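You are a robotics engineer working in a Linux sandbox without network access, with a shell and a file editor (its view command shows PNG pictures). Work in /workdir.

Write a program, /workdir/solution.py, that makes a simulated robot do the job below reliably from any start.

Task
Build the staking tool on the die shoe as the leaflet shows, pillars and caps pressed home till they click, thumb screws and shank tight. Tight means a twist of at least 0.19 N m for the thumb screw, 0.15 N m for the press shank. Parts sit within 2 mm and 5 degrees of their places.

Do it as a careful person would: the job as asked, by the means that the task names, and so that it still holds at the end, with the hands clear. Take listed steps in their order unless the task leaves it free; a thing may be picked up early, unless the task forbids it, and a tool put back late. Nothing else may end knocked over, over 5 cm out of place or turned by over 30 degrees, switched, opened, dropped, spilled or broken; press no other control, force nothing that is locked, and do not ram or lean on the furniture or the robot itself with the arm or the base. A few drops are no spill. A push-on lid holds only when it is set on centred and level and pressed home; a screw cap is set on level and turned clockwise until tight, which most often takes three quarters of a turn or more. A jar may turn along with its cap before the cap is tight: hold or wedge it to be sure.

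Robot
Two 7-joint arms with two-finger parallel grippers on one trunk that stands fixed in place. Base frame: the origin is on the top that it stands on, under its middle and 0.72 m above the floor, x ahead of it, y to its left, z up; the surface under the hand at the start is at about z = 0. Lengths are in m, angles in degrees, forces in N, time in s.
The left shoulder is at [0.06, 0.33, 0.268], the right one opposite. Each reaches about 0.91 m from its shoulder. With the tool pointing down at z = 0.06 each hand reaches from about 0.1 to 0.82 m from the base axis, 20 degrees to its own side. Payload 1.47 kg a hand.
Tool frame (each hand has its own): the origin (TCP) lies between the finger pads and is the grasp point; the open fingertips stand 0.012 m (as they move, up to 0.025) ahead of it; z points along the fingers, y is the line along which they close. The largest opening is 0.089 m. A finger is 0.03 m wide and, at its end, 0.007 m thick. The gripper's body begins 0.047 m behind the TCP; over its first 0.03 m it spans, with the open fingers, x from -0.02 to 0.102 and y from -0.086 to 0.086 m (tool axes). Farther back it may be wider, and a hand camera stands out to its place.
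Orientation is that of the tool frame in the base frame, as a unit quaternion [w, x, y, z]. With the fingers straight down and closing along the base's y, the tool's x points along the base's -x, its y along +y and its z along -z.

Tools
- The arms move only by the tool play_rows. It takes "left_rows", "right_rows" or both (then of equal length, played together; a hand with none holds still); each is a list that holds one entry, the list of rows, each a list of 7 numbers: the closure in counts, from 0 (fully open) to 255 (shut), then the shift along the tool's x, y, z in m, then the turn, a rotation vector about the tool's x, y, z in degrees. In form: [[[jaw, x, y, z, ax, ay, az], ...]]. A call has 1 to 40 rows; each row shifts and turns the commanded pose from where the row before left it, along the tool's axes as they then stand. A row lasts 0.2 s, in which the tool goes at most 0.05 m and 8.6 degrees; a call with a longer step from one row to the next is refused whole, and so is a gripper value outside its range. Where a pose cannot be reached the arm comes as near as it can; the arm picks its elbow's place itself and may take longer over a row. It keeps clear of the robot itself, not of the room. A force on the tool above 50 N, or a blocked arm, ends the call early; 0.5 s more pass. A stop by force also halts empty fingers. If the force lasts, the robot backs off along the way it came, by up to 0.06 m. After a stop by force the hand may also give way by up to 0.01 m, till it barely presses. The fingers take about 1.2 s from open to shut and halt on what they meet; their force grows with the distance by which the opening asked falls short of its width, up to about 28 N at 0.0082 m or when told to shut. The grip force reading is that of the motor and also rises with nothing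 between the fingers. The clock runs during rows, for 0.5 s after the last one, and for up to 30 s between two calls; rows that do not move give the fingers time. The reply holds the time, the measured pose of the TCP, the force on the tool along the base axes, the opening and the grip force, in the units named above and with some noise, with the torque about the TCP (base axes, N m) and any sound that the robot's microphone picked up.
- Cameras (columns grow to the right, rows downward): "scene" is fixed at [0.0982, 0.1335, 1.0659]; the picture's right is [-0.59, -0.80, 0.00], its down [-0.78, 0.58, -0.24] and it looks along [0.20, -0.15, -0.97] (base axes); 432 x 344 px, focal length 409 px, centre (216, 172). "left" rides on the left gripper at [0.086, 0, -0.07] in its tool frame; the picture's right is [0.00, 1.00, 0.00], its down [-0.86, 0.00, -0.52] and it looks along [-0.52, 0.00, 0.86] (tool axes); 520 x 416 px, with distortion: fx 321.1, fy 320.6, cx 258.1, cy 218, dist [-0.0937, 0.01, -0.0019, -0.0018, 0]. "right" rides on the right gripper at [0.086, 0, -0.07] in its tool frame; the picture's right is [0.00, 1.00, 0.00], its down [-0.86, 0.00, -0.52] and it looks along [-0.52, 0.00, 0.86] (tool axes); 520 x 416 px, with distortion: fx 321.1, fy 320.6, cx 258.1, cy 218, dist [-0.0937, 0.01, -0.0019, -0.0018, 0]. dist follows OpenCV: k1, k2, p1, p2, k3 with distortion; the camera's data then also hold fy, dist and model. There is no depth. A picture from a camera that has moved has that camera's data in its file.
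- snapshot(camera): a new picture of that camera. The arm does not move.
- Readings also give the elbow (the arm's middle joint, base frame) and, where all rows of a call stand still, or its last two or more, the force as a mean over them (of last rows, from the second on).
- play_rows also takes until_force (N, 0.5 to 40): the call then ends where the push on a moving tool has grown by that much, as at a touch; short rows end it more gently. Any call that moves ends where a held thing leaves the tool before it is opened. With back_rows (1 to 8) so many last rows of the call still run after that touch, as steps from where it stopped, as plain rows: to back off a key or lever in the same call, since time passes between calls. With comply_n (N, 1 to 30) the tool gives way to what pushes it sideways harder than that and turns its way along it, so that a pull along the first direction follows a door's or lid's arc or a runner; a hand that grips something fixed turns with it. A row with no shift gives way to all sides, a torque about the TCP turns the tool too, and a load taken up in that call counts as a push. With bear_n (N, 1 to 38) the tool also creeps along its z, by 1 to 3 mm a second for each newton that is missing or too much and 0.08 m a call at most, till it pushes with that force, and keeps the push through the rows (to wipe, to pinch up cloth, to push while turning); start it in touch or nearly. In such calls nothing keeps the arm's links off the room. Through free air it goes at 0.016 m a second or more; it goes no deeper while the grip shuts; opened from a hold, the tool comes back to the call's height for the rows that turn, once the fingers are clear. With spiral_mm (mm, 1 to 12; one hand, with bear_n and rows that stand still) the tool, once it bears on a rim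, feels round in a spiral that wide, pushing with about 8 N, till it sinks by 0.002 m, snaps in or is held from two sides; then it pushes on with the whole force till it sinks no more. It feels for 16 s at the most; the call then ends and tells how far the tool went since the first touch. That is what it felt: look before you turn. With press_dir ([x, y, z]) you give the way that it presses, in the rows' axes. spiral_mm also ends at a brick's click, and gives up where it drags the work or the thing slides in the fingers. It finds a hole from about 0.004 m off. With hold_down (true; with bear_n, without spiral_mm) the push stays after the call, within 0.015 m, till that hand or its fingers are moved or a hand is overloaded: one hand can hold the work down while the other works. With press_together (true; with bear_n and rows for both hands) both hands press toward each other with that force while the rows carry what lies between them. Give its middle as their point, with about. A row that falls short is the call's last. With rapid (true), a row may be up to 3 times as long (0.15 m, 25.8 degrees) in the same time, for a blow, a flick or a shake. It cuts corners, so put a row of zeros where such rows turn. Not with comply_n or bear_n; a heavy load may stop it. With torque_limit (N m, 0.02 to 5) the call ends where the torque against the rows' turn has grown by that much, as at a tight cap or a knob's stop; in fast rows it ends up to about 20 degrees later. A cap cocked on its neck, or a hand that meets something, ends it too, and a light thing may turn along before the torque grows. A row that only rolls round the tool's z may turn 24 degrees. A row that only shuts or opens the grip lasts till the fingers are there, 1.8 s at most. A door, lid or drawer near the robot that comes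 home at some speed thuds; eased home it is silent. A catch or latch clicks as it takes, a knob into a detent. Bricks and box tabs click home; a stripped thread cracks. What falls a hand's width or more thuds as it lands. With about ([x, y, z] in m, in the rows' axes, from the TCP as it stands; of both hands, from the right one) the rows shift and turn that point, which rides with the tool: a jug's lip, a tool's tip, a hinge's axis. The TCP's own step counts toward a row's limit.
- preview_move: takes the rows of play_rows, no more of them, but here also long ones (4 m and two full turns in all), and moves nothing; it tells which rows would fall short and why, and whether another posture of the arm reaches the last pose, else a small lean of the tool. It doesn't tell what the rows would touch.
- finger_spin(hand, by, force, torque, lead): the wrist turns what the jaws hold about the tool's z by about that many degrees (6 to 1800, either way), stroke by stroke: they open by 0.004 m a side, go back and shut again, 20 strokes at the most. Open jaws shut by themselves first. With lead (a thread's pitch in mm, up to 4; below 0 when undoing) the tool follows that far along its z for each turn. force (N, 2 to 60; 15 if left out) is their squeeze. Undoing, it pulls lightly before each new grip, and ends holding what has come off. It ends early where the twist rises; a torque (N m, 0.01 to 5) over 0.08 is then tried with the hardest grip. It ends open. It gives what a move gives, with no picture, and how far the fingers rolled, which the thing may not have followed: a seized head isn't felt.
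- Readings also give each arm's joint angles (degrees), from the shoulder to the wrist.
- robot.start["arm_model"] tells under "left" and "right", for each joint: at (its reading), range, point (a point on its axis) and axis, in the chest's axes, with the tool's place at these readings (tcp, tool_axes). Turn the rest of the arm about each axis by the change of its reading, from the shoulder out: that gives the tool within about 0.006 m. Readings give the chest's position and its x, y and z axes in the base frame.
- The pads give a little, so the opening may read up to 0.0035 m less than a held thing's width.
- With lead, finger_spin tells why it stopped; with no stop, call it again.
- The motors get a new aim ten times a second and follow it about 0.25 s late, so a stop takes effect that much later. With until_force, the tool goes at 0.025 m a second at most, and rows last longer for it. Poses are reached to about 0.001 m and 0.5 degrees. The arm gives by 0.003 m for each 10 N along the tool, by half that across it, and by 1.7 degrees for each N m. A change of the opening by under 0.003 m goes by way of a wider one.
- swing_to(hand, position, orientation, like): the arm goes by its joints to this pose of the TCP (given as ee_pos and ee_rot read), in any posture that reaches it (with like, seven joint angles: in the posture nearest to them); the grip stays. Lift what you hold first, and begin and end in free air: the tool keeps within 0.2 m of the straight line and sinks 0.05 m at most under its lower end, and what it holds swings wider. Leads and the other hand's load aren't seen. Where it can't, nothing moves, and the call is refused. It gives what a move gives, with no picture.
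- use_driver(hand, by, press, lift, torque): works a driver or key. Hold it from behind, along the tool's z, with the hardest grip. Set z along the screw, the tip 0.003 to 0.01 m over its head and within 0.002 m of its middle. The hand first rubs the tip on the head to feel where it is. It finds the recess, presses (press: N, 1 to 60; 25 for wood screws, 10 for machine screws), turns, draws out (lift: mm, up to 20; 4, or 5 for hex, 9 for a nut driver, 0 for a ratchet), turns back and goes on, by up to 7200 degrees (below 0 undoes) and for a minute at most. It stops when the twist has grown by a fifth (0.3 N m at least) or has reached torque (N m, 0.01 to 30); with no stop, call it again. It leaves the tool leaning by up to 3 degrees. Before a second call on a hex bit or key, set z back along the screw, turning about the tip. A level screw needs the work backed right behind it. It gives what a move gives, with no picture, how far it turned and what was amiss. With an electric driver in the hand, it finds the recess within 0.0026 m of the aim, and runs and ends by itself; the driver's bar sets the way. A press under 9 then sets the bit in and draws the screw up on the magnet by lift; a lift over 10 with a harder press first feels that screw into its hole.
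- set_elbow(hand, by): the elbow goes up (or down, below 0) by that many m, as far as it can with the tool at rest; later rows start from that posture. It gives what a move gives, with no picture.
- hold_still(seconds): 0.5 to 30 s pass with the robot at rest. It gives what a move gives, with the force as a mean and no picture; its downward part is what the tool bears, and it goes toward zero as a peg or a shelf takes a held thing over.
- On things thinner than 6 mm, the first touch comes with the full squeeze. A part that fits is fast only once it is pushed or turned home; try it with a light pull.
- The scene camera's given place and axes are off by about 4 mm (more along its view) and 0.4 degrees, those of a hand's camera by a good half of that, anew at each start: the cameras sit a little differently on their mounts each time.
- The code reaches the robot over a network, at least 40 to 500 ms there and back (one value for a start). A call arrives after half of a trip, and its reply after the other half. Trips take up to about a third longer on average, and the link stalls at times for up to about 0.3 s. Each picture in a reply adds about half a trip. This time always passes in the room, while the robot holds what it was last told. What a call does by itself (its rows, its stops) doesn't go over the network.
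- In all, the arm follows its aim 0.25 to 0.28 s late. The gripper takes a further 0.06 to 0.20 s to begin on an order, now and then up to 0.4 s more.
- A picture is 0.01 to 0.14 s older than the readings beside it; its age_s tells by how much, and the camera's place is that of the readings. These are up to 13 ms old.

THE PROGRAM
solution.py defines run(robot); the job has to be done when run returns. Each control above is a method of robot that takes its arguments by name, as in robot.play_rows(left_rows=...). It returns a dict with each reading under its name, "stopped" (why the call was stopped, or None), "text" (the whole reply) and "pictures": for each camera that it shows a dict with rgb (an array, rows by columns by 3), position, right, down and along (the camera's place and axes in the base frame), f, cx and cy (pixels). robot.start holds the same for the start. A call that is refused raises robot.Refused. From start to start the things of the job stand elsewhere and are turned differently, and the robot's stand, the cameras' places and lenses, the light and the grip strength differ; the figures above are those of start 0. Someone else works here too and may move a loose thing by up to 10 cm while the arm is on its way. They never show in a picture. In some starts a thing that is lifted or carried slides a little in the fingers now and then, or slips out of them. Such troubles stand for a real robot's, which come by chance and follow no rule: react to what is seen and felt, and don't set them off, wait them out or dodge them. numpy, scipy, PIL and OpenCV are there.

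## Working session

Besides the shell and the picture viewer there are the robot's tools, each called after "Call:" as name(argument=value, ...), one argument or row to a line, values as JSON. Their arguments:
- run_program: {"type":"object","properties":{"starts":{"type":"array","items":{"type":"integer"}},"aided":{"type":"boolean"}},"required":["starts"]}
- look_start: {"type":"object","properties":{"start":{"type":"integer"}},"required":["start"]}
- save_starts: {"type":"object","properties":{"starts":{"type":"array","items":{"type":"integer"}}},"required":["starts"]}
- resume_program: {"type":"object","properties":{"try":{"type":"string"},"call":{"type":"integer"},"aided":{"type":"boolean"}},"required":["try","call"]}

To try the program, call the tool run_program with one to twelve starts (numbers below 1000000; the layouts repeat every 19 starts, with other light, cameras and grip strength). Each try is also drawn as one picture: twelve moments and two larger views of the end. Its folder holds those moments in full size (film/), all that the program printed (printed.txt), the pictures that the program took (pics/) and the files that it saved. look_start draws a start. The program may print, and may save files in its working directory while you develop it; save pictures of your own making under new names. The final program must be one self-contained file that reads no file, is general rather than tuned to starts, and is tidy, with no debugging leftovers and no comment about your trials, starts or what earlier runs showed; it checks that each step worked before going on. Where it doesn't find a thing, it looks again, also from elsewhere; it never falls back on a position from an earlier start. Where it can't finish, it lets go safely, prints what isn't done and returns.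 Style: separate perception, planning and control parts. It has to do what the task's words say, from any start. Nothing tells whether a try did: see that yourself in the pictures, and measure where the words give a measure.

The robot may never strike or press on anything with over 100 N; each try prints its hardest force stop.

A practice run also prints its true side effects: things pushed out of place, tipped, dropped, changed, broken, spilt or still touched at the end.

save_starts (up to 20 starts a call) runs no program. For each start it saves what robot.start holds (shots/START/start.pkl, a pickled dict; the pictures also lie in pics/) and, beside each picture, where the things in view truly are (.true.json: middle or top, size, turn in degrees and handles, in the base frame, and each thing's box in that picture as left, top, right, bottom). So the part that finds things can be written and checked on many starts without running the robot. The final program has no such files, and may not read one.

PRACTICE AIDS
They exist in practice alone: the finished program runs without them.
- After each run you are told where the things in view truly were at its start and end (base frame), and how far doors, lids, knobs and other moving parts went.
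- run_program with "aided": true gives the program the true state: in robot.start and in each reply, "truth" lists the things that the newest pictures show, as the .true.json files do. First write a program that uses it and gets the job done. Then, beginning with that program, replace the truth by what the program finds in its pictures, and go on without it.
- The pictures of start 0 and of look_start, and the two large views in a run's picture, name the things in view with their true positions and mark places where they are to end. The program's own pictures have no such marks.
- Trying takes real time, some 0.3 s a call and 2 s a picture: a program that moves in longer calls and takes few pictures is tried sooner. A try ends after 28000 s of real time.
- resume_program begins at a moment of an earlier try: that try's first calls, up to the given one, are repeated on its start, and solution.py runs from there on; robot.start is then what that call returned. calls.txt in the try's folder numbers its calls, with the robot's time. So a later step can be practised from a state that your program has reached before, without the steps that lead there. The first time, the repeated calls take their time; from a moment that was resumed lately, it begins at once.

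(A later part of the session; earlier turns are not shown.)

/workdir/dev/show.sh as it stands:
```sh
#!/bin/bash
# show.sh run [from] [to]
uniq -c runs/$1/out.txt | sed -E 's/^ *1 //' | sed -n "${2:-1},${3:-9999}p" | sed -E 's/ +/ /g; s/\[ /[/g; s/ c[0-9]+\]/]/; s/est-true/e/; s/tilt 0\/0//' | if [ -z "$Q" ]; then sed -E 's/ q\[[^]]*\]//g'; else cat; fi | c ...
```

Call:
run_program(
  starts=[2,12,17,18,5,6,19,20],
  aided=true,
)

```text
start 2: the program ran to its end; ended at 2507 s after 1126 calls; force stops 0; side effects: none; picture: runs/029_start2/film.png
truly, at the start (base frame, m): anvil block middle [0.219, -0.008, 0.008], turned -165.0 degrees; punch plate middle [0.545, -0.24, 0.006], turned 19.0 degrees; backing plate middle [0.353, -0.177, 0.008], turned -5.0 degrees; dowel pin middle [0.45, 0.159, 0.015], turned 139.0 degrees; stop post middle [0.429, 0.066, 0.029], turned 156.0 degrees; die spring middle [0.251, -0.336, 0.024], turned 142.0 degrees; staking punch middle [0.129, 0.251, 0.004], turned 69.0 degrees; dowel pin middle [0.127, 0.149, 0.015], turned -79.0 degrees; stop post middle [0.478, -0.035, 0.029], turned 114.0 degrees; die spring middle [0.396, -0.406, 0.024], turned -103.0 degrees; staking punch middle [0.376, 0.082, 0.004], turned 161.0 degrees; guide pillar middle [0.423, 0.385, 0.05], turned -90.0 degrees; thumb screw middle [0.478, 0.1, 0.02], turned 149.0 degrees; pillar cap middle [0.204, -0.077, 0.008], turned -102.0 degrees; guide pillar middle [0.423, 0.335, 0.05], turned -90.0 degrees; thumb screw middle [0.207, 0.135, 0.02], turned -112.0 degrees
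truly, at the end (base frame, m): punch plate middle [0.318, 0.05, 0.074], turned 90.0 degrees; backing plate middle [0.319, 0.049, 0.088], turned -90.0 degrees; thumb screw middle [0.318, 0.083, 0.094], turned 135.0 degrees; pillar cap middle [0.318, 0.122, 0.095], turned -114.0 degrees; thumb screw middle [0.318, 0.017, 0.094], turned -156.0 degrees; pillar cap middle [0.318, -0.022, 0.094], turned -108.0 degrees; press shank middle [0.319, 0.049, 0.117], turned -175.0 degrees
left 0 troubles 3

start 12: the program ran to its end; ended at 2504 s after 1030 calls; force stops 0; side effects: none; picture: runs/029_start12/film.png
truly, at the start (base frame, m): anvil block middle [0.098, 0.085, 0.008], turned 97.0 degrees; punch plate middle [0.429, -0.302, 0.006], turned 82.0 degrees; backing plate middle [0.286, -0.31, 0.008], turned -180.0 degrees; dowel pin middle [0.402, 0.15, 0.015], turned 170.0 degrees; stop post middle [0.363, 0.138, 0.029], turned 159.0 degrees; die spring middle [0.395, -0.157, 0.024], turned 154.0 degrees; staking punch middle [0.152, 0.182, 0.004], turned 103.0 degrees; dowel pin middle [0.409, 0.302, 0.015], turned 53.0 degrees; stop post middle [0.393, 0.09, 0.029], turned 53.0 degrees; die spring middle [0.306, -0.097, 0.024], turned -136.0 degrees; staking punch middle [0.153, 0.324, 0.004], turned 158.0 degrees; guide pillar middle [0.373, 0.435, 0.05], turned -90.0 degrees; thumb screw middle [0.205, 0.047, 0.02], turned 156.0 degrees; pillar cap middle [0.387, -0.075, 0.008], turned -29.0 degrees; guide pillar middle [0.373, 0.385, 0.05], turned -90.0 degrees; thumb screw middle [0.215, 0.181, 0.02], turned 62.0 degrees
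truly, at the end (base frame, m): anvil block middle [0.268, 0.101, 0.028], turned 90.0 degrees; punch plate middle [0.268, 0.101, 0.074], turned 90.0 degrees; backing plate middle [0.286, -0.31, 0.008], turned -180.0 degrees; stop post middle [0.268, 0.053, 0.033], turned 167.0 degrees; die spring middle [0.268, 0.172, 0.044], turned 153.0 degrees; staking punch middle [0.268, 0.094, 0.066], turned 75.0 degrees; dowel pin middle [0.268, 0.077, 0.019], turned 75.0 degrees; stop post middle [0.268, 0.147, 0.033], turned 63.0 degrees; die spring middle [0.268, 0.028, 0.044], turned -162.0 degrees; staking punch middle [0.137, 0.29, 0.004], turned 114.0 degrees; guide pillar middle [0.268, 0.172, 0.05], turned -142.0 degrees; thumb screw middle [0.24, -0.199, 0.02], turned -162.0 degrees; pillar cap middle [0.387, -0.075, 0.008], turned -29.0 degrees; guide pillar middle [0.268, 0.028, 0.05], turned -111.0 degrees; thumb screw middle [0.481, 0.5, 0.02], turned 67.0 degrees; pillar cap middle [0.233, -0.098, 0.008], turned -97.0 degrees
left 10 troubles 16

start 17: the program ran to its end; ended at 3034 s after 1304 calls; force stops 0; side effects: none; picture: runs/029_start17/film.png
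truly, at the start (base frame, m): anvil block middle [0.273, -0.113, 0.008], turned 104.0 degrees; punch plate middle [0.416, 0.038, 0.006], turned -105.0 degrees; backing plate middle [0.218, -0.269, 0.008], turned 142.0 degrees; dowel pin middle [0.444, 0.284, 0.015], turned -40.0 degrees; stop post middle [0.327, 0.102, 0.029], turned -116.0 degrees; die spring middle [0.391, 0.164, 0.024], turned 67.0 degrees; staking punch middle [0.184, 0.284, 0.004], turned -13.0 degrees; stop post middle [0.318, 0.442, 0.034], turned -138.0 degrees; die spring middle [0.131, -0.187, 0.024], turned -108.0 degrees; staking punch middle [0.362, 0.214, 0.004], turned 68.0 degrees; guide pillar middle [0.373, 0.485, 0.05], turned -90.0 degrees; thumb screw middle [0.501, 0.461, 0.02], turned 73.0 degrees; pillar cap middle [0.437, -0.179, 0.008], turned 164.0 degrees; guide pillar middle [0.373, 0.435, 0.05], turned -90.0 degrees; thumb screw middle [0.158, 0.072, 0.02], turned -108.0 degrees; pillar cap middle [0.082, 0.007, 0.008], turned -27.0 degrees
truly, at the end (base frame, m): anvil block middle [0.268, 0.151, 0.028], turned 89.0 degrees; punch plate middle [0.268, 0.15, 0.074], turned -90.0 degrees; backing plate middle [0.268, 0.149, 0.088], turned 90.0 degrees; stop post middle [0.268, 0.197, 0.033], turned -146.0 degrees; die spring middle [0.267, 0.078, 0.044], turned 97.0 degrees; stop post middle [0.268, 0.103, 0.033], turned -15.0 degrees; die spring middle [0.269, 0.222, 0.044], turned -179.0 degrees; guide pillar middle [0.268, 0.222, 0.05], turned -180.0 degrees; thumb screw middle [0.268, 0.183, 0.094], turned 2.0 degrees; pillar cap middle [0.268, 0.222, 0.094], turned -95.0 degrees; guide pillar middle [0.268, 0.078, 0.05], turned -169.0 degrees; thumb screw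 middle [0.268, 0.117, 0.094], turned -164.0 degrees; pillar cap middle [0.268, 0.078, 0.094], turned -107.0 degrees; press shank middle [0.268, 0.149, 0.117], turned -85.0 degrees
left 0 troubles 0

start 18: the program ran to its end; ended at 2981 s after 1239 calls; force stops 0; side effects: none; picture: runs/029_start18/film.png
truly, at the start (base frame, m): anvil block middle [0.136, -0.144, 0.008], turned 129.0 degrees; punch plate middle [0.242, -0.142, 0.006], turned -80.0 degrees; backing plate middle [0.314, 0.036, 0.008], turned 78.0 degrees; dowel pin middle [0.354, 0.445, 0.015], turned -70.0 degrees; stop post middle [0.395, 0.073, 0.029], turned 48.0 degrees; die spring middle [0.466, -0.262, 0.024], turned 109.0 degrees; staking punch middle [0.333, 0.531, 0.004], turned -54.0 degrees; dowel pin middle [0.416, 0.468, 0.015], turned -149.0 degrees; stop post middle [0.385, 0.196, 0.029], turned 61.0 degrees; die spring middle [0.3, -0.329, 0.024], turned -136.0 degrees; staking punch middle [0.223, 0.223, 0.004], turned -51.0 degrees; guide pillar middle [0.323, 0.435, 0.05], turned -90.0 degrees; thumb screw middle [0.306, 0.223, 0.02], turned -130.0 degrees; pillar cap middle [0.118, 0.102, 0.008], turned 30.0 degrees; guide pillar middle [0.323, 0.385, 0.05], turned -90.0 degrees; thumb screw middle [0.341, 0.16, 0.02], turned 51.0 degrees
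truly, at the end (base frame, m): anvil block middle [0.218, 0.1, 0.028], turned 90.0 degrees; punch plate middle [0.218, 0.1, 0.074], turned -90.0 degrees; backing plate middle [0.314, 0.036, 0.008], turned 78.0 degrees; dowel pin middle [0.218, 0.123, 0.019], turned -120.0 degrees; stop post middle [0.218, 0.053, 0.033], turned 78.0 degrees; die spring middle [0.219, 0.172, 0.044], turned -161.0 degrees; staking punch middle [0.218, 0.094, 0.066], turned -75.0 degrees; dowel pin middle [0.218, 0.077, 0.019], turned 144.0 degrees; stop post middle [0.218, 0.147, 0.033], turned 84.0 degrees; die spring middle [0.218, 0.029, 0.044], turned 79.0 degrees; staking punch middle [0.268, 0.226, 0.004], turned -59.0 degrees; guide pillar middle [0.218, 0.172, 0.05], turned -64.0 degrees; thumb screw middle [0.306, 0.223, 0.02], turned -130.0 degrees; pillar cap middle [0.118, 0.102, 0.008], turned 30.0 degrees; guide pillar middle [0.218, 0.028, 0.05], turned -150.0 degrees; thumb screw middle [0.341, 0.16, 0.02], turned 51.0 degrees
left 10 troubles 18

start 5: the program ran to its end; ended at 2610 s after 1166 calls; force stops 0; side effects: none; picture: runs/029_start5/film.png
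truly, at the start (base frame, m): anvil block middle [0.285, -0.343, 0.008], turned -176.0 degrees; punch plate middle [0.367, -0.108, 0.006], turned 174.0 degrees; backing plate middle [0.137, 0.129, 0.008], turned -72.0 degrees; dowel pin middle [0.383, 0.089, 0.015], turned 99.0 degrees; die spring middle [0.115, -0.058, 0.024], turned 127.0 degrees; staking punch middle [0.428, 0.122, 0.004], turned 166.0 degrees; stop post middle [0.434, 0.359, 0.029], turned -117.0 degrees; die spring middle [0.283, -0.021, 0.024], turned 9.0 degrees; staking punch middle [0.401, 0.026, 0.004], turned 171.0 degrees; guide pillar middle [0.373, 0.485, 0.05], turned -90.0 degrees; pillar cap middle [0.328, -0.198, 0.008], turned 66.0 degrees; guide pillar middle [0.373, 0.435, 0.05], turned -90.0 degrees; thumb screw middle [0.268, 0.268, 0.008], turned 175.0 degrees; pillar cap middle [0.345, 0.087, 0.008], turned -4.0 degrees; press shank middle [0.397, 0.576, 0.028], turned 176.0 degrees; leaflet middle [0.577, 0.15, 0.133], turned -90.0 degrees
truly, at the end (base frame, m): anvil block middle [0.268, 0.15, 0.028], turned -90.0 degrees; punch plate middle [0.268, 0.15, 0.074], turned -90.0 degrees; backing plate middle [0.268, 0.15, 0.088], turned 90.0 degrees; thumb screw middle [0.268, 0.117, 0.094], turned -124.0 degrees; pillar cap middle [0.268, 0.222, 0.094], turned 132.0 degrees; thumb screw middle [0.268, 0.183, 0.094], turned 136.0 degrees; pillar cap middle [0.268, 0.078, 0.094], turned 92.0 degrees; press shank middle [0.268, 0.15, 0.117], turned 98.0 degrees
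left 0 troubles 1

start 6: the program ran to its end; ended at 2134 s after 915 calls; force stops 0; side effects: none; picture: runs/029_start6/film.png
truly, at the start (base frame, m): anvil block middle [0.348, -0.227, 0.008], turned 61.0 degrees; punch plate middle [0.4, -0.365, 0.006], turned -172.0 degrees; backing plate middle [0.136, -0.187, 0.008], turned -147.0 degrees; dowel pin middle [0.455, 0.162, 0.015], turned 127.0 degrees; stop post middle [0.469, -0.137, 0.029], turned 159.0 degrees; die spring middle [0.505, -0.261, 0.024], turned 21.0 degrees; staking punch middle [0.412, 0.335, 0.004], turned -25.0 degrees; dowel pin middle [0.452, 0.3, 0.015], turned 83.0 degrees; stop post middle [0.169, 0.178, 0.029], turned -114.0 degrees; die spring middle [0.423, -0.265, 0.024], turned -34.0 degrees; staking punch middle [0.372, -0.077, 0.004], turned 165.0 degrees; guide pillar middle [0.423, 0.285, 0.05], turned -90.0 degrees; thumb screw middle [0.234, 0.083, 0.02], turned -122.0 degrees; pillar cap middle [0.144, -0.074, 0.008], turned 166.0 degrees; guide pillar middle [0.423, 0.235, 0.05], turned -90.0 degrees; thumb screw middle [0.31, -0.154, 0.02], turned 117.0 degrees
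truly, at the end (base frame, m): anvil block middle [0.317, -0.05, 0.028], turned 90.0 degrees; punch plate middle [0.318, -0.051, 0.074], turned -90.0 degrees; backing plate middle [0.318, -0.051, 0.088], turned -90.0 degrees; die spring middle [0.319, 0.022, 0.044], turned 109.0 degrees; die spring middle [0.318, -0.122, 0.044], turned -60.0 degrees; thumb screw middle [0.318, -0.084, 0.094], turned 162.0 degrees; pillar cap middle [0.318, 0.022, 0.094], turned 146.0 degrees; thumb screw middle [0.318, -0.018, 0.094], turned 97.0 degrees; pillar cap middle [0.318, -0.122, 0.094], turned 46.0 degrees; press shank middle [0.318, -0.051, 0.117], turned 154.0 degrees
left 0 troubles 0

start 19: the program ran to its end; ended at 2286 s after 1040 calls; force stops 0; side effects: none; picture: runs/029_start19/film.png
truly, at the start (base frame, m): anvil block middle [0.424, -0.009, 0.008], turned 169.0 degrees; punch plate middle [0.429, -0.344, 0.006], turned -71.0 degrees; backing plate middle [0.28, -0.35, 0.008], turned 39.0 degrees; dowel pin middle [0.569, 0.206, 0.015], turned 123.0 degrees; stop post middle [0.416, -0.142, 0.029], turned -15.0 degrees; staking punch middle [0.209, 0.367, 0.004], turned 62.0 degrees; dowel pin middle [0.295, 0.333, 0.015], turned -110.0 degrees; stop post middle [0.49, 0.263, 0.029], turned 170.0 degrees; die spring middle [0.299, -0.457, 0.024], turned -134.0 degrees; staking punch middle [0.459, 0.054, 0.004], turned -48.0 degrees; guide pillar middle [0.423, 0.285, 0.05], turned -90.0 degrees; thumb screw middle [0.46, 0.127, 0.02], turned 23.0 degrees; guide pillar middle [0.423, 0.235, 0.05], turned -90.0 degrees; thumb screw middle [0.253, 0.117, 0.02], turned 132.0 degrees; left click button middle [0.373, 0.389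, 0.009], turned -87.0 degrees; right click button middle [0.298, 0.389, 0.009], turned -93.0 degrees
truly, at the end (base frame, m): anvil block middle [0.319, -0.05, 0.028], turned -90.0 degrees; punch plate middle [0.318, -0.05, 0.074], turned 90.0 degrees; backing plate middle [0.318, -0.05, 0.088], turned 90.0 degrees; die spring middle [0.318, 0.022, 0.044], turned -18.0 degrees; guide pillar middle [0.318, 0.022, 0.05], turned -127.0 degrees; thumb screw middle [0.318, -0.017, 0.094], turned -37.0 degrees; pillar cap middle [0.318, 0.022, 0.094], turned -55.0 degrees; thumb screw middle [0.318, -0.083, 0.094], turned 87.0 degrees; pillar cap middle [0.318, -0.122, 0.094], turned -150.0 degrees; press shank middle [0.318, -0.05, 0.117], turned 40.0 degrees
left 0 troubles 4

start 20: the program ran to its end; ended at 2665 s after 1066 calls; force stops 0; side effects: none; picture: runs/029_start20/film.png
truly, at the start (base frame, m): anvil block middle [0.406, -0.064, 0.008], turned 154.0 degrees; punch plate middle [0.505, -0.2, 0.006], turned -162.0 degrees; backing plate middle [0.379, 0.035, 0.008], turned -84.0 degrees; dowel pin middle [0.593, 0.366, 0.015], turned 34.0 degrees; stop post middle [0.205, 0.448, 0.029], turned -124.0 degrees; die spring middle [0.304, 0.034, 0.024], turned -85.0 degrees; staking punch middle [0.452, 0.149, 0.004], turned 171.0 degrees; dowel pin middle [0.24, 0.376, 0.015], turned -157.0 degrees; stop post middle [0.557, 0.56, 0.029], turned -25.0 degrees; staking punch middle [0.201, 0.208, 0.004], turned -15.0 degrees; guide pillar middle [0.423, 0.535, 0.05], turned -90.0 degrees; thumb screw middle [0.43, 0.234, 0.02], turned -25.0 degrees; guide pillar middle [0.423, 0.485, 0.05], turned -90.0 degrees;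 thumb screw middle [0.377, 0.253, 0.02], turned 100.0 degrees; pillar cap middle [0.154, 0.186, 0.008], turned -156.0 degrees; press shank middle [0.49, 0.397, 0.012], turned -86.0 degrees
truly, at the end (base frame, m): anvil block middle [0.319, 0.201, 0.028], turned -90.0 degrees; punch plate middle [0.318, 0.2, 0.074], turned -90.0 degrees; backing plate middle [0.319, 0.2, 0.088], turned -89.0 degrees; staking punch middle [0.319, 0.193, 0.066], turned 135.0 degrees; staking punch middle [0.318, 0.206, 0.066], turned -45.0 degrees; guide pillar middle [0.318, 0.272, 0.05], turned -142.0 degrees; thumb screw middle [0.318, 0.167, 0.094], turned -49.0 degrees; pillar cap middle [0.318, 0.272, 0.095], turned -109.0 degrees; guide pillar middle [0.318, 0.128, 0.05], turned -153.0 degrees; thumb screw middle [0.318, 0.233, 0.094], turned 57.0 degrees; pillar cap middle [0.318, 0.128, 0.094], turned -127.0 degrees
left 0 troubles 1
```

```bash
cd /workdir; Q=1 W=170 dev/show.sh 029_start12 | grep -n -E "Trouble|shove|transfer|relocate punch|push|Done|Stopped" | sed -n '/punch/,$p' | tail -75 | cut -c1-190
```

```text
183:[671 1493s] shove NONE
184:Trouble with the staking punch: there is no way to grip it or to push it
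186:[675 1510s] relocate punch[137 289 4] t86 moved 0.4 e [-0. -0.7 0.1] tilt 86/86
187:[675 1510s] transfer NONE
188:[675 1510s] transfer NONE
189:[676 1523s] transfer NONE
190:[677 1538s] shove NONE
191:Trouble with the staking punch: there is no way to grip it or to push it
195:[780 1733s] relocate punch[137 289 4] t86 moved 0.4 e [-0.2 -0.8 0.1] tilt 86/86
196:[780 1733s] transfer NONE
197:[780 1733s] transfer NONE
198:[780 1733s] transfer NONE
199:[781 1752s] shove NONE
200:Trouble with the staking punch: there is no way to grip it or to push it
202:[785 1767s] relocate punch[137 289 4] t86 moved 0.2 e [-0.2 -0.6 0.1] tilt 86/86
203:[785 1767s] transfer NONE
204:[785 1767s] transfer NONE
205:[785 1767s] transfer NONE
206:[787 1798s] shove NONE
207:Trouble with the staking punch: there is no way to grip it or to push it
209:[791 1804s] relocate punch[137 290 4] t86 moved 0.3 e [-0.5 -0.4 0.1] tilt 86/86
210:[791 1804s] transfer NONE
211:[791 1804s] transfer NONE
212:[791 1804s] transfer NONE
213:[792 1824s] shove NONE
214:Trouble with the staking punch: there is no way to grip it or to push it
216:[796 1839s] relocate punch[137 290 4] t86 moved 0.3 e [-0.2 -0.4 0.1] tilt 86/86
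217:[796 1839s] transfer NONE
218:[796 1839s] transfer NONE
219:[796 1839s] transfer NONE
220:[797 1856s] shove NONE
221:Trouble with the staking punch: there is no way to grip it or to push it
225:[900 2065s] relocate punch[137 289 4] t86 moved 0.4 e [-0.1 -1. 0.1] tilt 86/86
226:[900 2065s] transfer NONE
227:[900 2065s] transfer NONE
228:[900 2065s] transfer NONE
229:[901 2084s] shove NONE
230:Trouble with the staking punch: there is no way to grip it or to push it
232:[905 2101s] relocate punch[137 289 4] t86 moved 0.3 e [-0.1 -0.7 0.1] tilt 86/86
233:[905 2101s] transfer NONE
234:[905 2101s] transfer NONE
235:[905 2101s] transfer NONE
236:[906 2121s] shove NONE
237:Trouble with the staking punch: there is no way to grip it or to push it
239:[910 2139s] relocate punch[137 289 4] t86 moved 0.5 e [-0. -1.2 0.1] tilt 86/86
240:[910 2139s] transfer NONE
241:[910 2139s] transfer NONE
242:[910 2139s] transfer NONE
243:[911 2159s] shove NONE
244:Trouble with the staking punch: there is no way to grip it or to push it
246:[915 2177s] relocate punch[137 289 4] t86 moved 0.5 e [-0.2 -0.6 0.1] tilt 86/86
247:[915 2177s] transfer NONE
248:[915 2177s] transfer NONE
249:[915 2177s] transfer NONE
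250:[916 2198s] shove NONE
251:Trouble with the staking punch: there is no way to grip it or to push it
255:[1014 2391s] relocate punch[137 289 4] t86 moved 0.0 e [-0.1 -0.8 0.1] tilt 86/86
256:[1014 2391s] transfer NONE
257:[1014 2391s] transfer NONE
258:[1014 2391s] transfer NONE
259:[1015 2412s] shove NONE
260:Trouble with the staking punch: there is no way to grip it or to push it
262:[1019 2425s] relocate punch[137 289 4] t86 moved 0.3 e [-0.2 -1. 0.1] tilt 86/86
263:[1019 2425s] transfer NONE
264:[1019 2425s] transfer NONE
265:[1019 2425s] transfer NONE
266:[1020 2446s] shove NONE
267:Trouble with the staking punch: there is no way to grip it or to push it
269:[1024 2461s] relocate punch[137 289 4] t86 moved 0.0 e [-0.2 -1. 0.1] tilt 86/86
270:[1024 2461s] transfer NONE
271:[1024 2461s] transfer NONE
272:[1024 2461s] transfer NONE
273:[1025 2482s] shove NONE
274:Trouble with the staking punch: there is no way to grip it or to push it
275:Stopped: the staking punch doesn't get to its place. Not done: fit the staking punch, fit the backing plate, fit the thumb screw, fit the thumb screw, fasten the thumb sc
```

```bash
cd /workdir; Q=1 W=170 dev/show.sh 029_start12 | sed -n '168,183p' | cut -c1-190; echo; Q=1 W=170 dev/show.sh 029_start18 | grep -n -E "Trouble|shove|relocate punch|push|transfer cost" | sed -n '/relocate punch/,$p' | grep -v "shove NONE" | grep -v "no way to grip" | cut -c1-190 | awk 'NR<=14 || NR>60' | head -60
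```

```text
[660 1413s] transfer NONE
[661 1422s] shove NONE
Trouble with the staking punch: there is no way to grip it or to push it
[665 1440s] settle punch m0.80 q0.52 d[-0.1 -0.1 0.1] r1.4 e [-0.1 -1. 0.3] tilt 87/86
[665 1440s] relocate punch[137 289 4] t86 moved 0.1 e [-0.1 -0.8 0.1] tilt 86/86
[665 1440s] transfer NONE
[665 1440s] transfer NONE
[665 1440s] transfer NONE
[666 1457s] shove NONE
Trouble with the staking punch: there is no way to grip it or to push it
[670 1474s] settle punch m0.82 q0.53 d[-0.1 -0.1 0.1] r1.6 e [-0.4 -0.8 0.2] tilt 87/86
[670 1474s] relocate punch[137 289 4] t86 moved 0.3 e [-0.4 -0.7 0.1] tilt 86/86
[670 1474s] transfer NONE
[670 1474s] transfer NONE
[670 1474s] transfer NONE
[671 1493s] shove NONE

8:[117 284s] relocate punch[222 223 4] t86 moved 0.1 e [-1.1 0.5 0.1] tilt 86/86
11:[119 302s] shove r c1.1 lean15 op0 q[75 27 1 122 11 17 156] stroke [50. -0. 0.]
12:[126 326s] push touched False short by 0.0 F[-0.1 0.4 0.1]
14:[134 340s] relocate punch[267 227 4] t86 moved 6.2 e [-1.4 0.5 0.1] tilt 86/86
21:[149 398s] transfer cost 2.8 grip c1.9 tip[3.4 2.8] drop8.0 | l c0.0 lean15 op22 q[-21 13 0 133 -2 49 -4] | l c0.8 lean15 op22 q[56 -2 0 150 4 46 8]
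25:[164 432s] push touched False short by 0.0 F[0. 0.1 -0.5]
26:[165 433s] push touched False short by 0.0 F[-2.8 0.2 0.2]
34:[244 599s] transfer cost 5.4 grip c3.3 tip[-0.2 8.4] drop0.0 | l c0.2 lean15 op22 q[-19 3 0 146 -5 46 -10] | l c1.9 lean15 op22 q[51 -7 0 157 2 45 5]
38:[260 636s] push touched False short by 0.0 F[0.4 -0.4 -0.1]
39:[262 639s] push touched True short by 5.7 F[0.6 1. 0.7]
46:[301 721s] transfer cost 3.0 grip c2.1 tip[7.9 2.3] drop3.0 | l c0.5 lean30 op54 q[75 39 0 95 12 74 18] | l c0.5 lean30 op54 q[65 5 0 143 -14 60 -15]
50:[317 758s] push touched False short by 0.0 F[-1. 2.2 -3. ]
51:[318 760s] push touched False short by 0.0 F[-0.7 1.6 -2.1]
58:[346 812s] transfer cost 0.4 grip c0.3 tip[0. 15.4] drop-0.0 | r c0.0 lean0 op27 q[50 23 0 115 0 42 5] | r c0.1 lean0 op27 q[68 5 0 140 0 35 -7]
283:[1233 2945s] relocate punch[267 226 4] t86 moved 0.6 e [-0.7 0.2 0.1] tilt 86/86
```

```bash
cd /workdir; Q=1 W=170 dev/show.sh 029_start12 | grep -n -E "shove [lr]|relocate punch|Trouble" -A1 | grep -v "^--" | head -24 | cut -c1-190; echo; Q=1 W=170 dev/show.sh 029_start18 | sed -n '5,20p' | cut -c1-190;  Q=1 W=170 dev/show.sh 029_start18 | grep -n -E "shove [lr]|Trouble|relocate punch" | head -14 | cut -c1-190
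```

```text
117:Trouble with the die spring: it is no longer between the fingers
118-[516 1080s] settle spring m1.02 q0.66 d[-0.1 0.2 -0.7] r0.3 e [0.4 -0.6 -0. ] tilt 90/90
144:[602 1262s] relocate punch[152 181 4] t86 moved 0.4 e [-0.4 -0.8 0.1] tilt 86/86
145-[602 1262s] transfer cost 9.9 grip c7.1 tip[-4.2 28. ] drop8.5 | r c0.5 lean4 op24 q[79 28 0 116 -6 34 68] | r c2.4 lean90 op24 q[99 44 -2 109 -69 99 155]
156:[636 1323s] relocate punch[154 324 4] t86 moved 0.7 e [0.7 -0. 0.1] tilt 86/86
157-[636 1323s] transfer NONE
160:[637 1335s] shove r c4.3 lean29 op0 q[75 46 4 90 39 28 41] stroke [-0. -100. 0.]
161-[647 1386s] push touched False short by 0.0 F[-0.6 0.1 0.1]
163:[655 1397s] relocate punch[137 289 4] t86 moved 67.5 e [-0.3 -0.7 0.1] tilt 86/86
164-[659 1405s] settle punch m0.79 q0.51 d[0. -0.2 0.3] r1.1 e [-0.1 -1. 0.4] tilt 87/86
165:[659 1405s] relocate punch[137 289 4] t86 moved 0.2 e [-0.2 -0.7 0.1] tilt 86/86
166-[659 1405s] transfer NONE
170:Trouble with the staking punch: there is no way to grip it or to push it
171-[665 1440s] settle punch m0.80 q0.52 d[-0.1 -0.1 0.1] r1.4 e [-0.1 -1. 0.3] tilt 87/86
172:[665 1440s] relocate punch[137 289 4] t86 moved 0.1 e [-0.1 -0.8 0.1] tilt 86/86
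173-[665 1440s] transfer NONE
177:Trouble with the staking punch: there is no way to grip it or to push it
178-[670 1474s] settle punch m0.82 q0.53 d[-0.1 -0.1 0.1] r1.6 e [-0.4 -0.8 0.2] tilt 87/86
179:[670 1474s] relocate punch[137 289 4] t86 moved 0.3 e [-0.4 -0.7 0.1] tilt 86/86
180-[670 1474s] transfer NONE
184:Trouble with the staking punch: there is no way to grip it or to push it
185-[675 1510s] settle punch m0.82 q0.53 d[0.3 -0.6 0.9] r1.3 e [0.3 -1.3 1. ] tilt 87/86
186:[675 1510s] relocate punch[137 289 4] t86 moved 0.4 e [-0. -0.7 0.1] tilt 86/86
187-[675 1510s] transfer NONE

[96 193s] calibrate leaflet[510 37 133] t61 leaflet[506 860 133] t61 rack[267 351 10] t0 shoe[217 100 10] t0[array([-1.8, 0.5, -1.1, 0.1, -0.1, -0.1, -0.1, -0.1, -0.3]), 
[103 248s] take_stock 24 views: plate[314 36 8] t0 plate[242 -141 6] t0 spring[465 -261 24] t0 spring[299 -328 24] t0 block[135 -144 8] t0 screw[340 160 20] t0 screw[305 
[117 284s] settle punch m0.93 q0.63 d[-0.1 0.1 -0.4] r0.7 e [-1.2 0.6 -0.2] tilt 85/86
[117 284s] relocate punch[222 223 4] t86 moved 0.1 e [-1.1 0.5 0.1] tilt 86/86
[118 294s] transfer NONE
[119 302s] transfer NONE
[119 302s] shove r c1.1 lean15 op0 q[75 27 1 122 11 17 156] stroke [50. -0. 0.]
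[126 326s] push touched False short by 0.0 F[-0.1 0.4 0.1]
[134 340s] settle punch m0.77 q0.56 d[-0.1 0.1 -0.2] r1.4 e [-1.6 0.6 -0. ] tilt 85/86
[134 340s] relocate punch[267 227 4] t86 moved 6.2 e [-1.4 0.5 0.1] tilt 86/86
[134 340s] transfer NONE
[135 351s] transfer NONE
[136 359s] shove NONE
Trouble with the staking punch: there is no way to grip it or to push it
[148 389s] settle pin m0.77 q0.75 d[-0. 0. -0.1] r0.2 e [-0.4 0.2 -0.1] 
[148 389s] relocate pin[416 468 15] t0 moved 0.4 e [-0.4 0.2 0. ] 
8:[117 284s] relocate punch[222 223 4] t86 moved 0.1 e [-1.1 0.5 0.1] tilt 86/86
11:[119 302s] shove r c1.1 lean15 op0 q[75 27 1 122 11 17 156] stroke [50. -0. 0.]
14:[134 340s] relocate punch[267 227 4] t86 moved 6.2 e [-1.4 0.5 0.1] tilt 86/86
18:Trouble with the staking punch: there is no way to grip it or to push it
138:[624 1416s] relocate punch[267 226 4] t86 moved 0.7 e [-0.8 0.3 0.1] tilt 86/86
143:Trouble with the staking punch: there is no way to grip it or to push it
145:[637 1464s] relocate punch[333 530 4] t86 moved 1.4 e [-0.2 -0.7 0.1] tilt 86/86
152:[661 1512s] relocate punch[439 501 4] t86 moved 2.3 e [-1.1 1.2 0.1] tilt 86/86
170:[720 1616s] relocate punch[267 226 4] t86 moved 0.2 e [-0.9 0.1 0.1] tilt 86/86
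175:Trouble with the staking punch: there is no way to grip it or to push it
177:[727 1650s] relocate punch[267 226 4] t86 moved 0.1 e [-0.9 0.3 0.1] tilt 86/86
182:Trouble with the staking punch: there is no way to grip it or to push it
184:[734 1682s] relocate punch[267 226 4] t86 moved 0.2 e [-0.9 0.1 0.1] tilt 86/86
189:Trouble with the staking punch: there is no way to grip it or to push it
```

```bash
cd /workdir; cat dev/src/25_scene.py; grep -n "class Thing" -A48 dev/src/10_shapes.py
```

```text
# ==================================================================================================
# Perception: what is on the table
# ==================================================================================================

TABLE = np.array([(0.02, -0.66), (0.68, 0.66)])
ROOM = np.array([(0.1, -1.1), (0.9, 1.1)])
HOLE_DEPTH, HOLE_WIDTH = 16 * MM, 20 * MM
CONVINCING = 0.3
SLIP, SLIP_COST = 2 * MM, 0.02


class Clutter:
    """The cells above the table that are filled by things of no known shape."""

    LAYERS = np.arange(4, 64, 8) * MM

    def __init__(self):
        self.grid = Grid(TABLE, 4 * MM)
        self.full = np.zeros((len(self.LAYERS), *self.grid.size), bool)

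    def update(self, views):
        mats = [AGREEMENT[MAT].take(view.codes[::2, ::2]) for view in views]
        bare = [np.float32(mat > 0.6) for mat in mats]
        strange = [cv2.erode(np.float32((mat < 0.3) & (view.expected == MAT)), None) for mat, view in zip(mats, views)]
        for full, height in zip(self.full, self.LAYERS):
            against, seen = self.grid.gather(views, bare, height)
            votes = self.grid.gather(views, strange, height)[0]
            full[:] = np.where(seen >= 2, (votes > 1.5) & (against < 0.3 * votes), full & (against < 0.5))

    def cloud(self):
        stacks = np.logical_and.accumulate(self.full)
        return np.vstack([self.grid.points(np.argwhere(full), height) for full, height in zip(stacks, self.LAYERS)])


class Scene:
    """The fixtures, the loose parts, the parts built into the tool, and the clutter among them."""

    def __init__(self, keep_alive):
        self.keep_alive = keep_alive
        self.fixtures, self.loose, self.built = [], [], []
        self.phantoms = []
        self.clutter = Clutter()
        self.rng = np.random.default_rng(0)

    def things(self):
        return self.fixtures + self.built + self.loose

    def all_of(self, *shapes):
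        return [thing for thing in self.things() if thing.shape in shapes]

    def take_out(self, part):
        """Counts a part as loose that was thought to be built in."""
        self.built.remove(part)
        self.loose.append(part)

    def dismiss(self, part):
        """Gives up a loose part as a mistake, which is not to be made again."""
        self.loose.remove(part)
        self.phantoms.append(part)

    def draw(self, views, without=()):
        self.keep_alive()
        for view in views:
            view.draw([thing for thing in self.things() if thing not in without])

    def find_fixtures(self, views):
        """Looks for the leaflets, the rack and the die shoe."""
        self.fixtures = []
        for shape, region in ((LEAFLET, ROOM), (LEAFLET, ROOM), (RACK, TABLE), (SHOE, TABLE)):
            self.draw(views)
            fits = search(shape, views, [(region, 0)], 1, self.rng)
            if fits and fits[0].quality > CONVINCING:
                self.fixtures.append(Thing(shape, fits[0].frame))

    def calibrate(self, views):
        """Settles the cameras' errors, together with the places of the flat things that they show."""
        marks = [thing for thing in self.things() if isinstance(thing.shape, Block) and thing.axis[2] > 0.99]
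        self.draw(views, without=marks)
        calibrate(marks, views, self.rng)
        for leaflet in self.all_of(LEAFLET):
            leaflet.frame = self.settle(leaflet, views, ON_SURFACE, 0.02).frame

    def take_stock(self, views, wanted, region):
        """Looks in the region for the wanted parts, a count for each shape, that aren't yet known."""
        self.draw(views)
        for shape, total in wanted.items():
            missing = total - len(self.all_of(shape))
            for fit in self._search(shape, views, region, missing) if missing > 0 else ():
                part = Thing(shape, fit.frame)
                if len(self.all_of(shape)) < total and not any(part.overlaps(other) for other in self.loose):
                    self.loose.append(part)
                    for view in views:
                        view.add(part)

    def review(self, views):
        """Forgets the loose parts that these views show to be gone."""
        self.draw(views, without=self.loose)
        for part in list(self.loose):
            support, cover = evidence(part.shape, part.frame[None], views)
            if cover > 0.8 and support < 0 and refine(part.shape, part.frame, views, ON_SURFACE).quality < 0.1:
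                self.loose.remove(part)

    def update_clutter(self, views):
        self.draw(views)
        self.clutter.update(views)

    def relocate(self, part, views):
        """Finds a loose part anew in close views. Returns how far it has moved, or None if it is gone."""
        self.loose.remove(part)
        self.review(views)
        self.draw(views)
        fits = self._search(part.shape, views, around(part.position, 0.13), 1)
        askew = self.settle(Thing(part.shape, fits[0].frame if fits else part.frame), views, ANY_WAY, 4 * MM)
        if self._credible(part.shape, askew) and askew.merit > (1.3 * fits[0].merit if fits else 0):
            fits = [askew]
        if not fits:
            self.phantoms.append(part)
            return None
        moved = np.linalg.norm(origin(fits[0].frame) - part.position)
        part.frame = fits[0].frame
        self.loose = [other for other in self.loose if not other.overlaps(part)] + [part]
        return moved

    def _search(self, shape, views, region, count):
        """Convincing fits on the table and on what stands in the region, with a bias for usual poses."""
        self.keep_alive()
        surfaces = [(region, 0)]
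        for base in self.fixtures + self.built:
            low, high = base.bounds()
            part = np.array([np.maximum(low[:2], region[0]), np.minimum(high[:2], region[1])])
            if type(base.shape) is Block and (part[1] - part[0] > 0.02).all():
                surfaces += [(part, high[2])] + [(part, high[2] - HOLE_DEPTH)] * (base in self.fixtures)
        fits = search(shape, views, surfaces, count, self.rng, self._possible)
        return sorted((fit for fit in fits if self._credible(shape, fit)),
                      key=lambda fit: -fit.merit * (0.85 if fit.frame[2, 2] < -0.9 else 1))

    def _possible(self, part):
        """Whether a loose part can be there. It sinks into a fixture only if it is slim enough for a hole."""
        points = part.cloud()
        slim = np.ptp(points[points[:, 2] < points[:, 2].min() + HOLE_DEPTH, :2], axis=0).max() < HOLE_WIDTH
        taken = self.built + (self.all_of(LEAFLET) if slim else self.fixtures)
        return not any(map(part.overlaps, taken + [thing for thing in self.phantoms if thing.shape is part.shape]))

    def _credible(self, shape, fit):
        return fit.quality > CONVINCING and fit.merit > 0.25 and self._possible(Thing(shape, fit.frame))

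    def settle(self, thing, views, freedom, reach):
        """The best fit of a thing near where it is thought to be. It stays there unless that fits worse."""
        self.draw(views, without=[thing])
        start = climb(thing.shape, np.array([thing.frame] * 2), views, freedom, reach, self.rng)
        fits = [refine(thing.shape, frame, views, freedom, reach / 2) for frame in (thing.frame, *start)]
        return max(fits, key=lambda fit: fit.merit + 0.08 * (fit is fits[0]))

    def track(self, part, view, freedom):
        """The fit of a part that may have slipped; the farther that would be, the more evidence it takes."""
        self.draw([view], without=[part])
        spread = scaled(freedom, part.shape, SLIP)
        slips = self.rng.normal(size=(1200, 6)) * self.rng.uniform(size=(1200, 1)) * 3 * freedom.any(axis=0)
        support = evidence(part.shape, nudge(part.frame, slips @ spread.T), [view])[0]
        likely = slips[np.argsort(SLIP_COST * np.linalg.norm(slips, axis=1) - support)[:5]]
        fits = [refine(part.shape, part.frame, [view], freedom, SLIP, slip) for slip in (np.zeros(6), *likely)]
        slips = [np.linalg.pinv(spread) @ twist_between(part.frame, fit.frame) for fit in fits]
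        return max(zip(fits, slips), key=lambda pair: pair[0].merit - SLIP_COST * np.linalg.norm(pair[1]))[0]


def slip_freedom(load, tool, opening):
    """The ways in which a held part may have moved: it sags between the pads, and swivels and rocks in them."""
    points = transform(load.frame, load.shape.cloud)
    beyond = np.maximum(np.abs(points[:, 0]) - PAD_HALF_WIDTH, points[:, 2] - tip_reach(opening)).clip(0)
    proud = np.abs(points[:, 1]) - 3 * beyond
    lever = tool[:3, :3] @ (load.position - points[proud > proud.max() - MM].mean(axis=0)) / load.shape.radius
    closing = tool[:3, 1]
    across = unit(np.cross(closing, Z))
    shifts = [np.r_[way, 0, 0, 0] for way in (np.cross(across, closing), 0.15 * across, 0.15 * closing)]
    turns = [np.r_[np.cross(axis, lever), axis] for axis in (0.5 * closing, 0.5 * across * isinstance(load.shape, Turned))]
    return np.column_stack([*shifts, *turns, np.zeros(6)])
264:class Thing:
265-    """A shape at a pose."""
266-    shape: Shape
267-    frame: np.ndarray
268-
269-    @property
270-    def position(self):
271-        return origin(self.frame)
272-
273-    @property
274-    def axis(self):
275-        return self.frame[:3, 2]
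276-
277-    def cloud(self):
278-        return transform(self.frame, self.shape.cloud)
279-
280-    def bounds(self):
281-        corners = transform(self.frame, self.shape.corners)
282-        return np.array([corners.min(axis=0), corners.max(axis=0)])
283-
284-    def overlaps(self, other):
285-        """Whether a good share of it lies inside the other thing."""
286-        points = transform(inverse(other.frame) @ self.frame, 0.8 * self.shape.cloud)
287-        return np.mean(np.max([solid.depth_of(points) for solid in other.shape.solids], axis=0) > 0) > 0.2
288-
```

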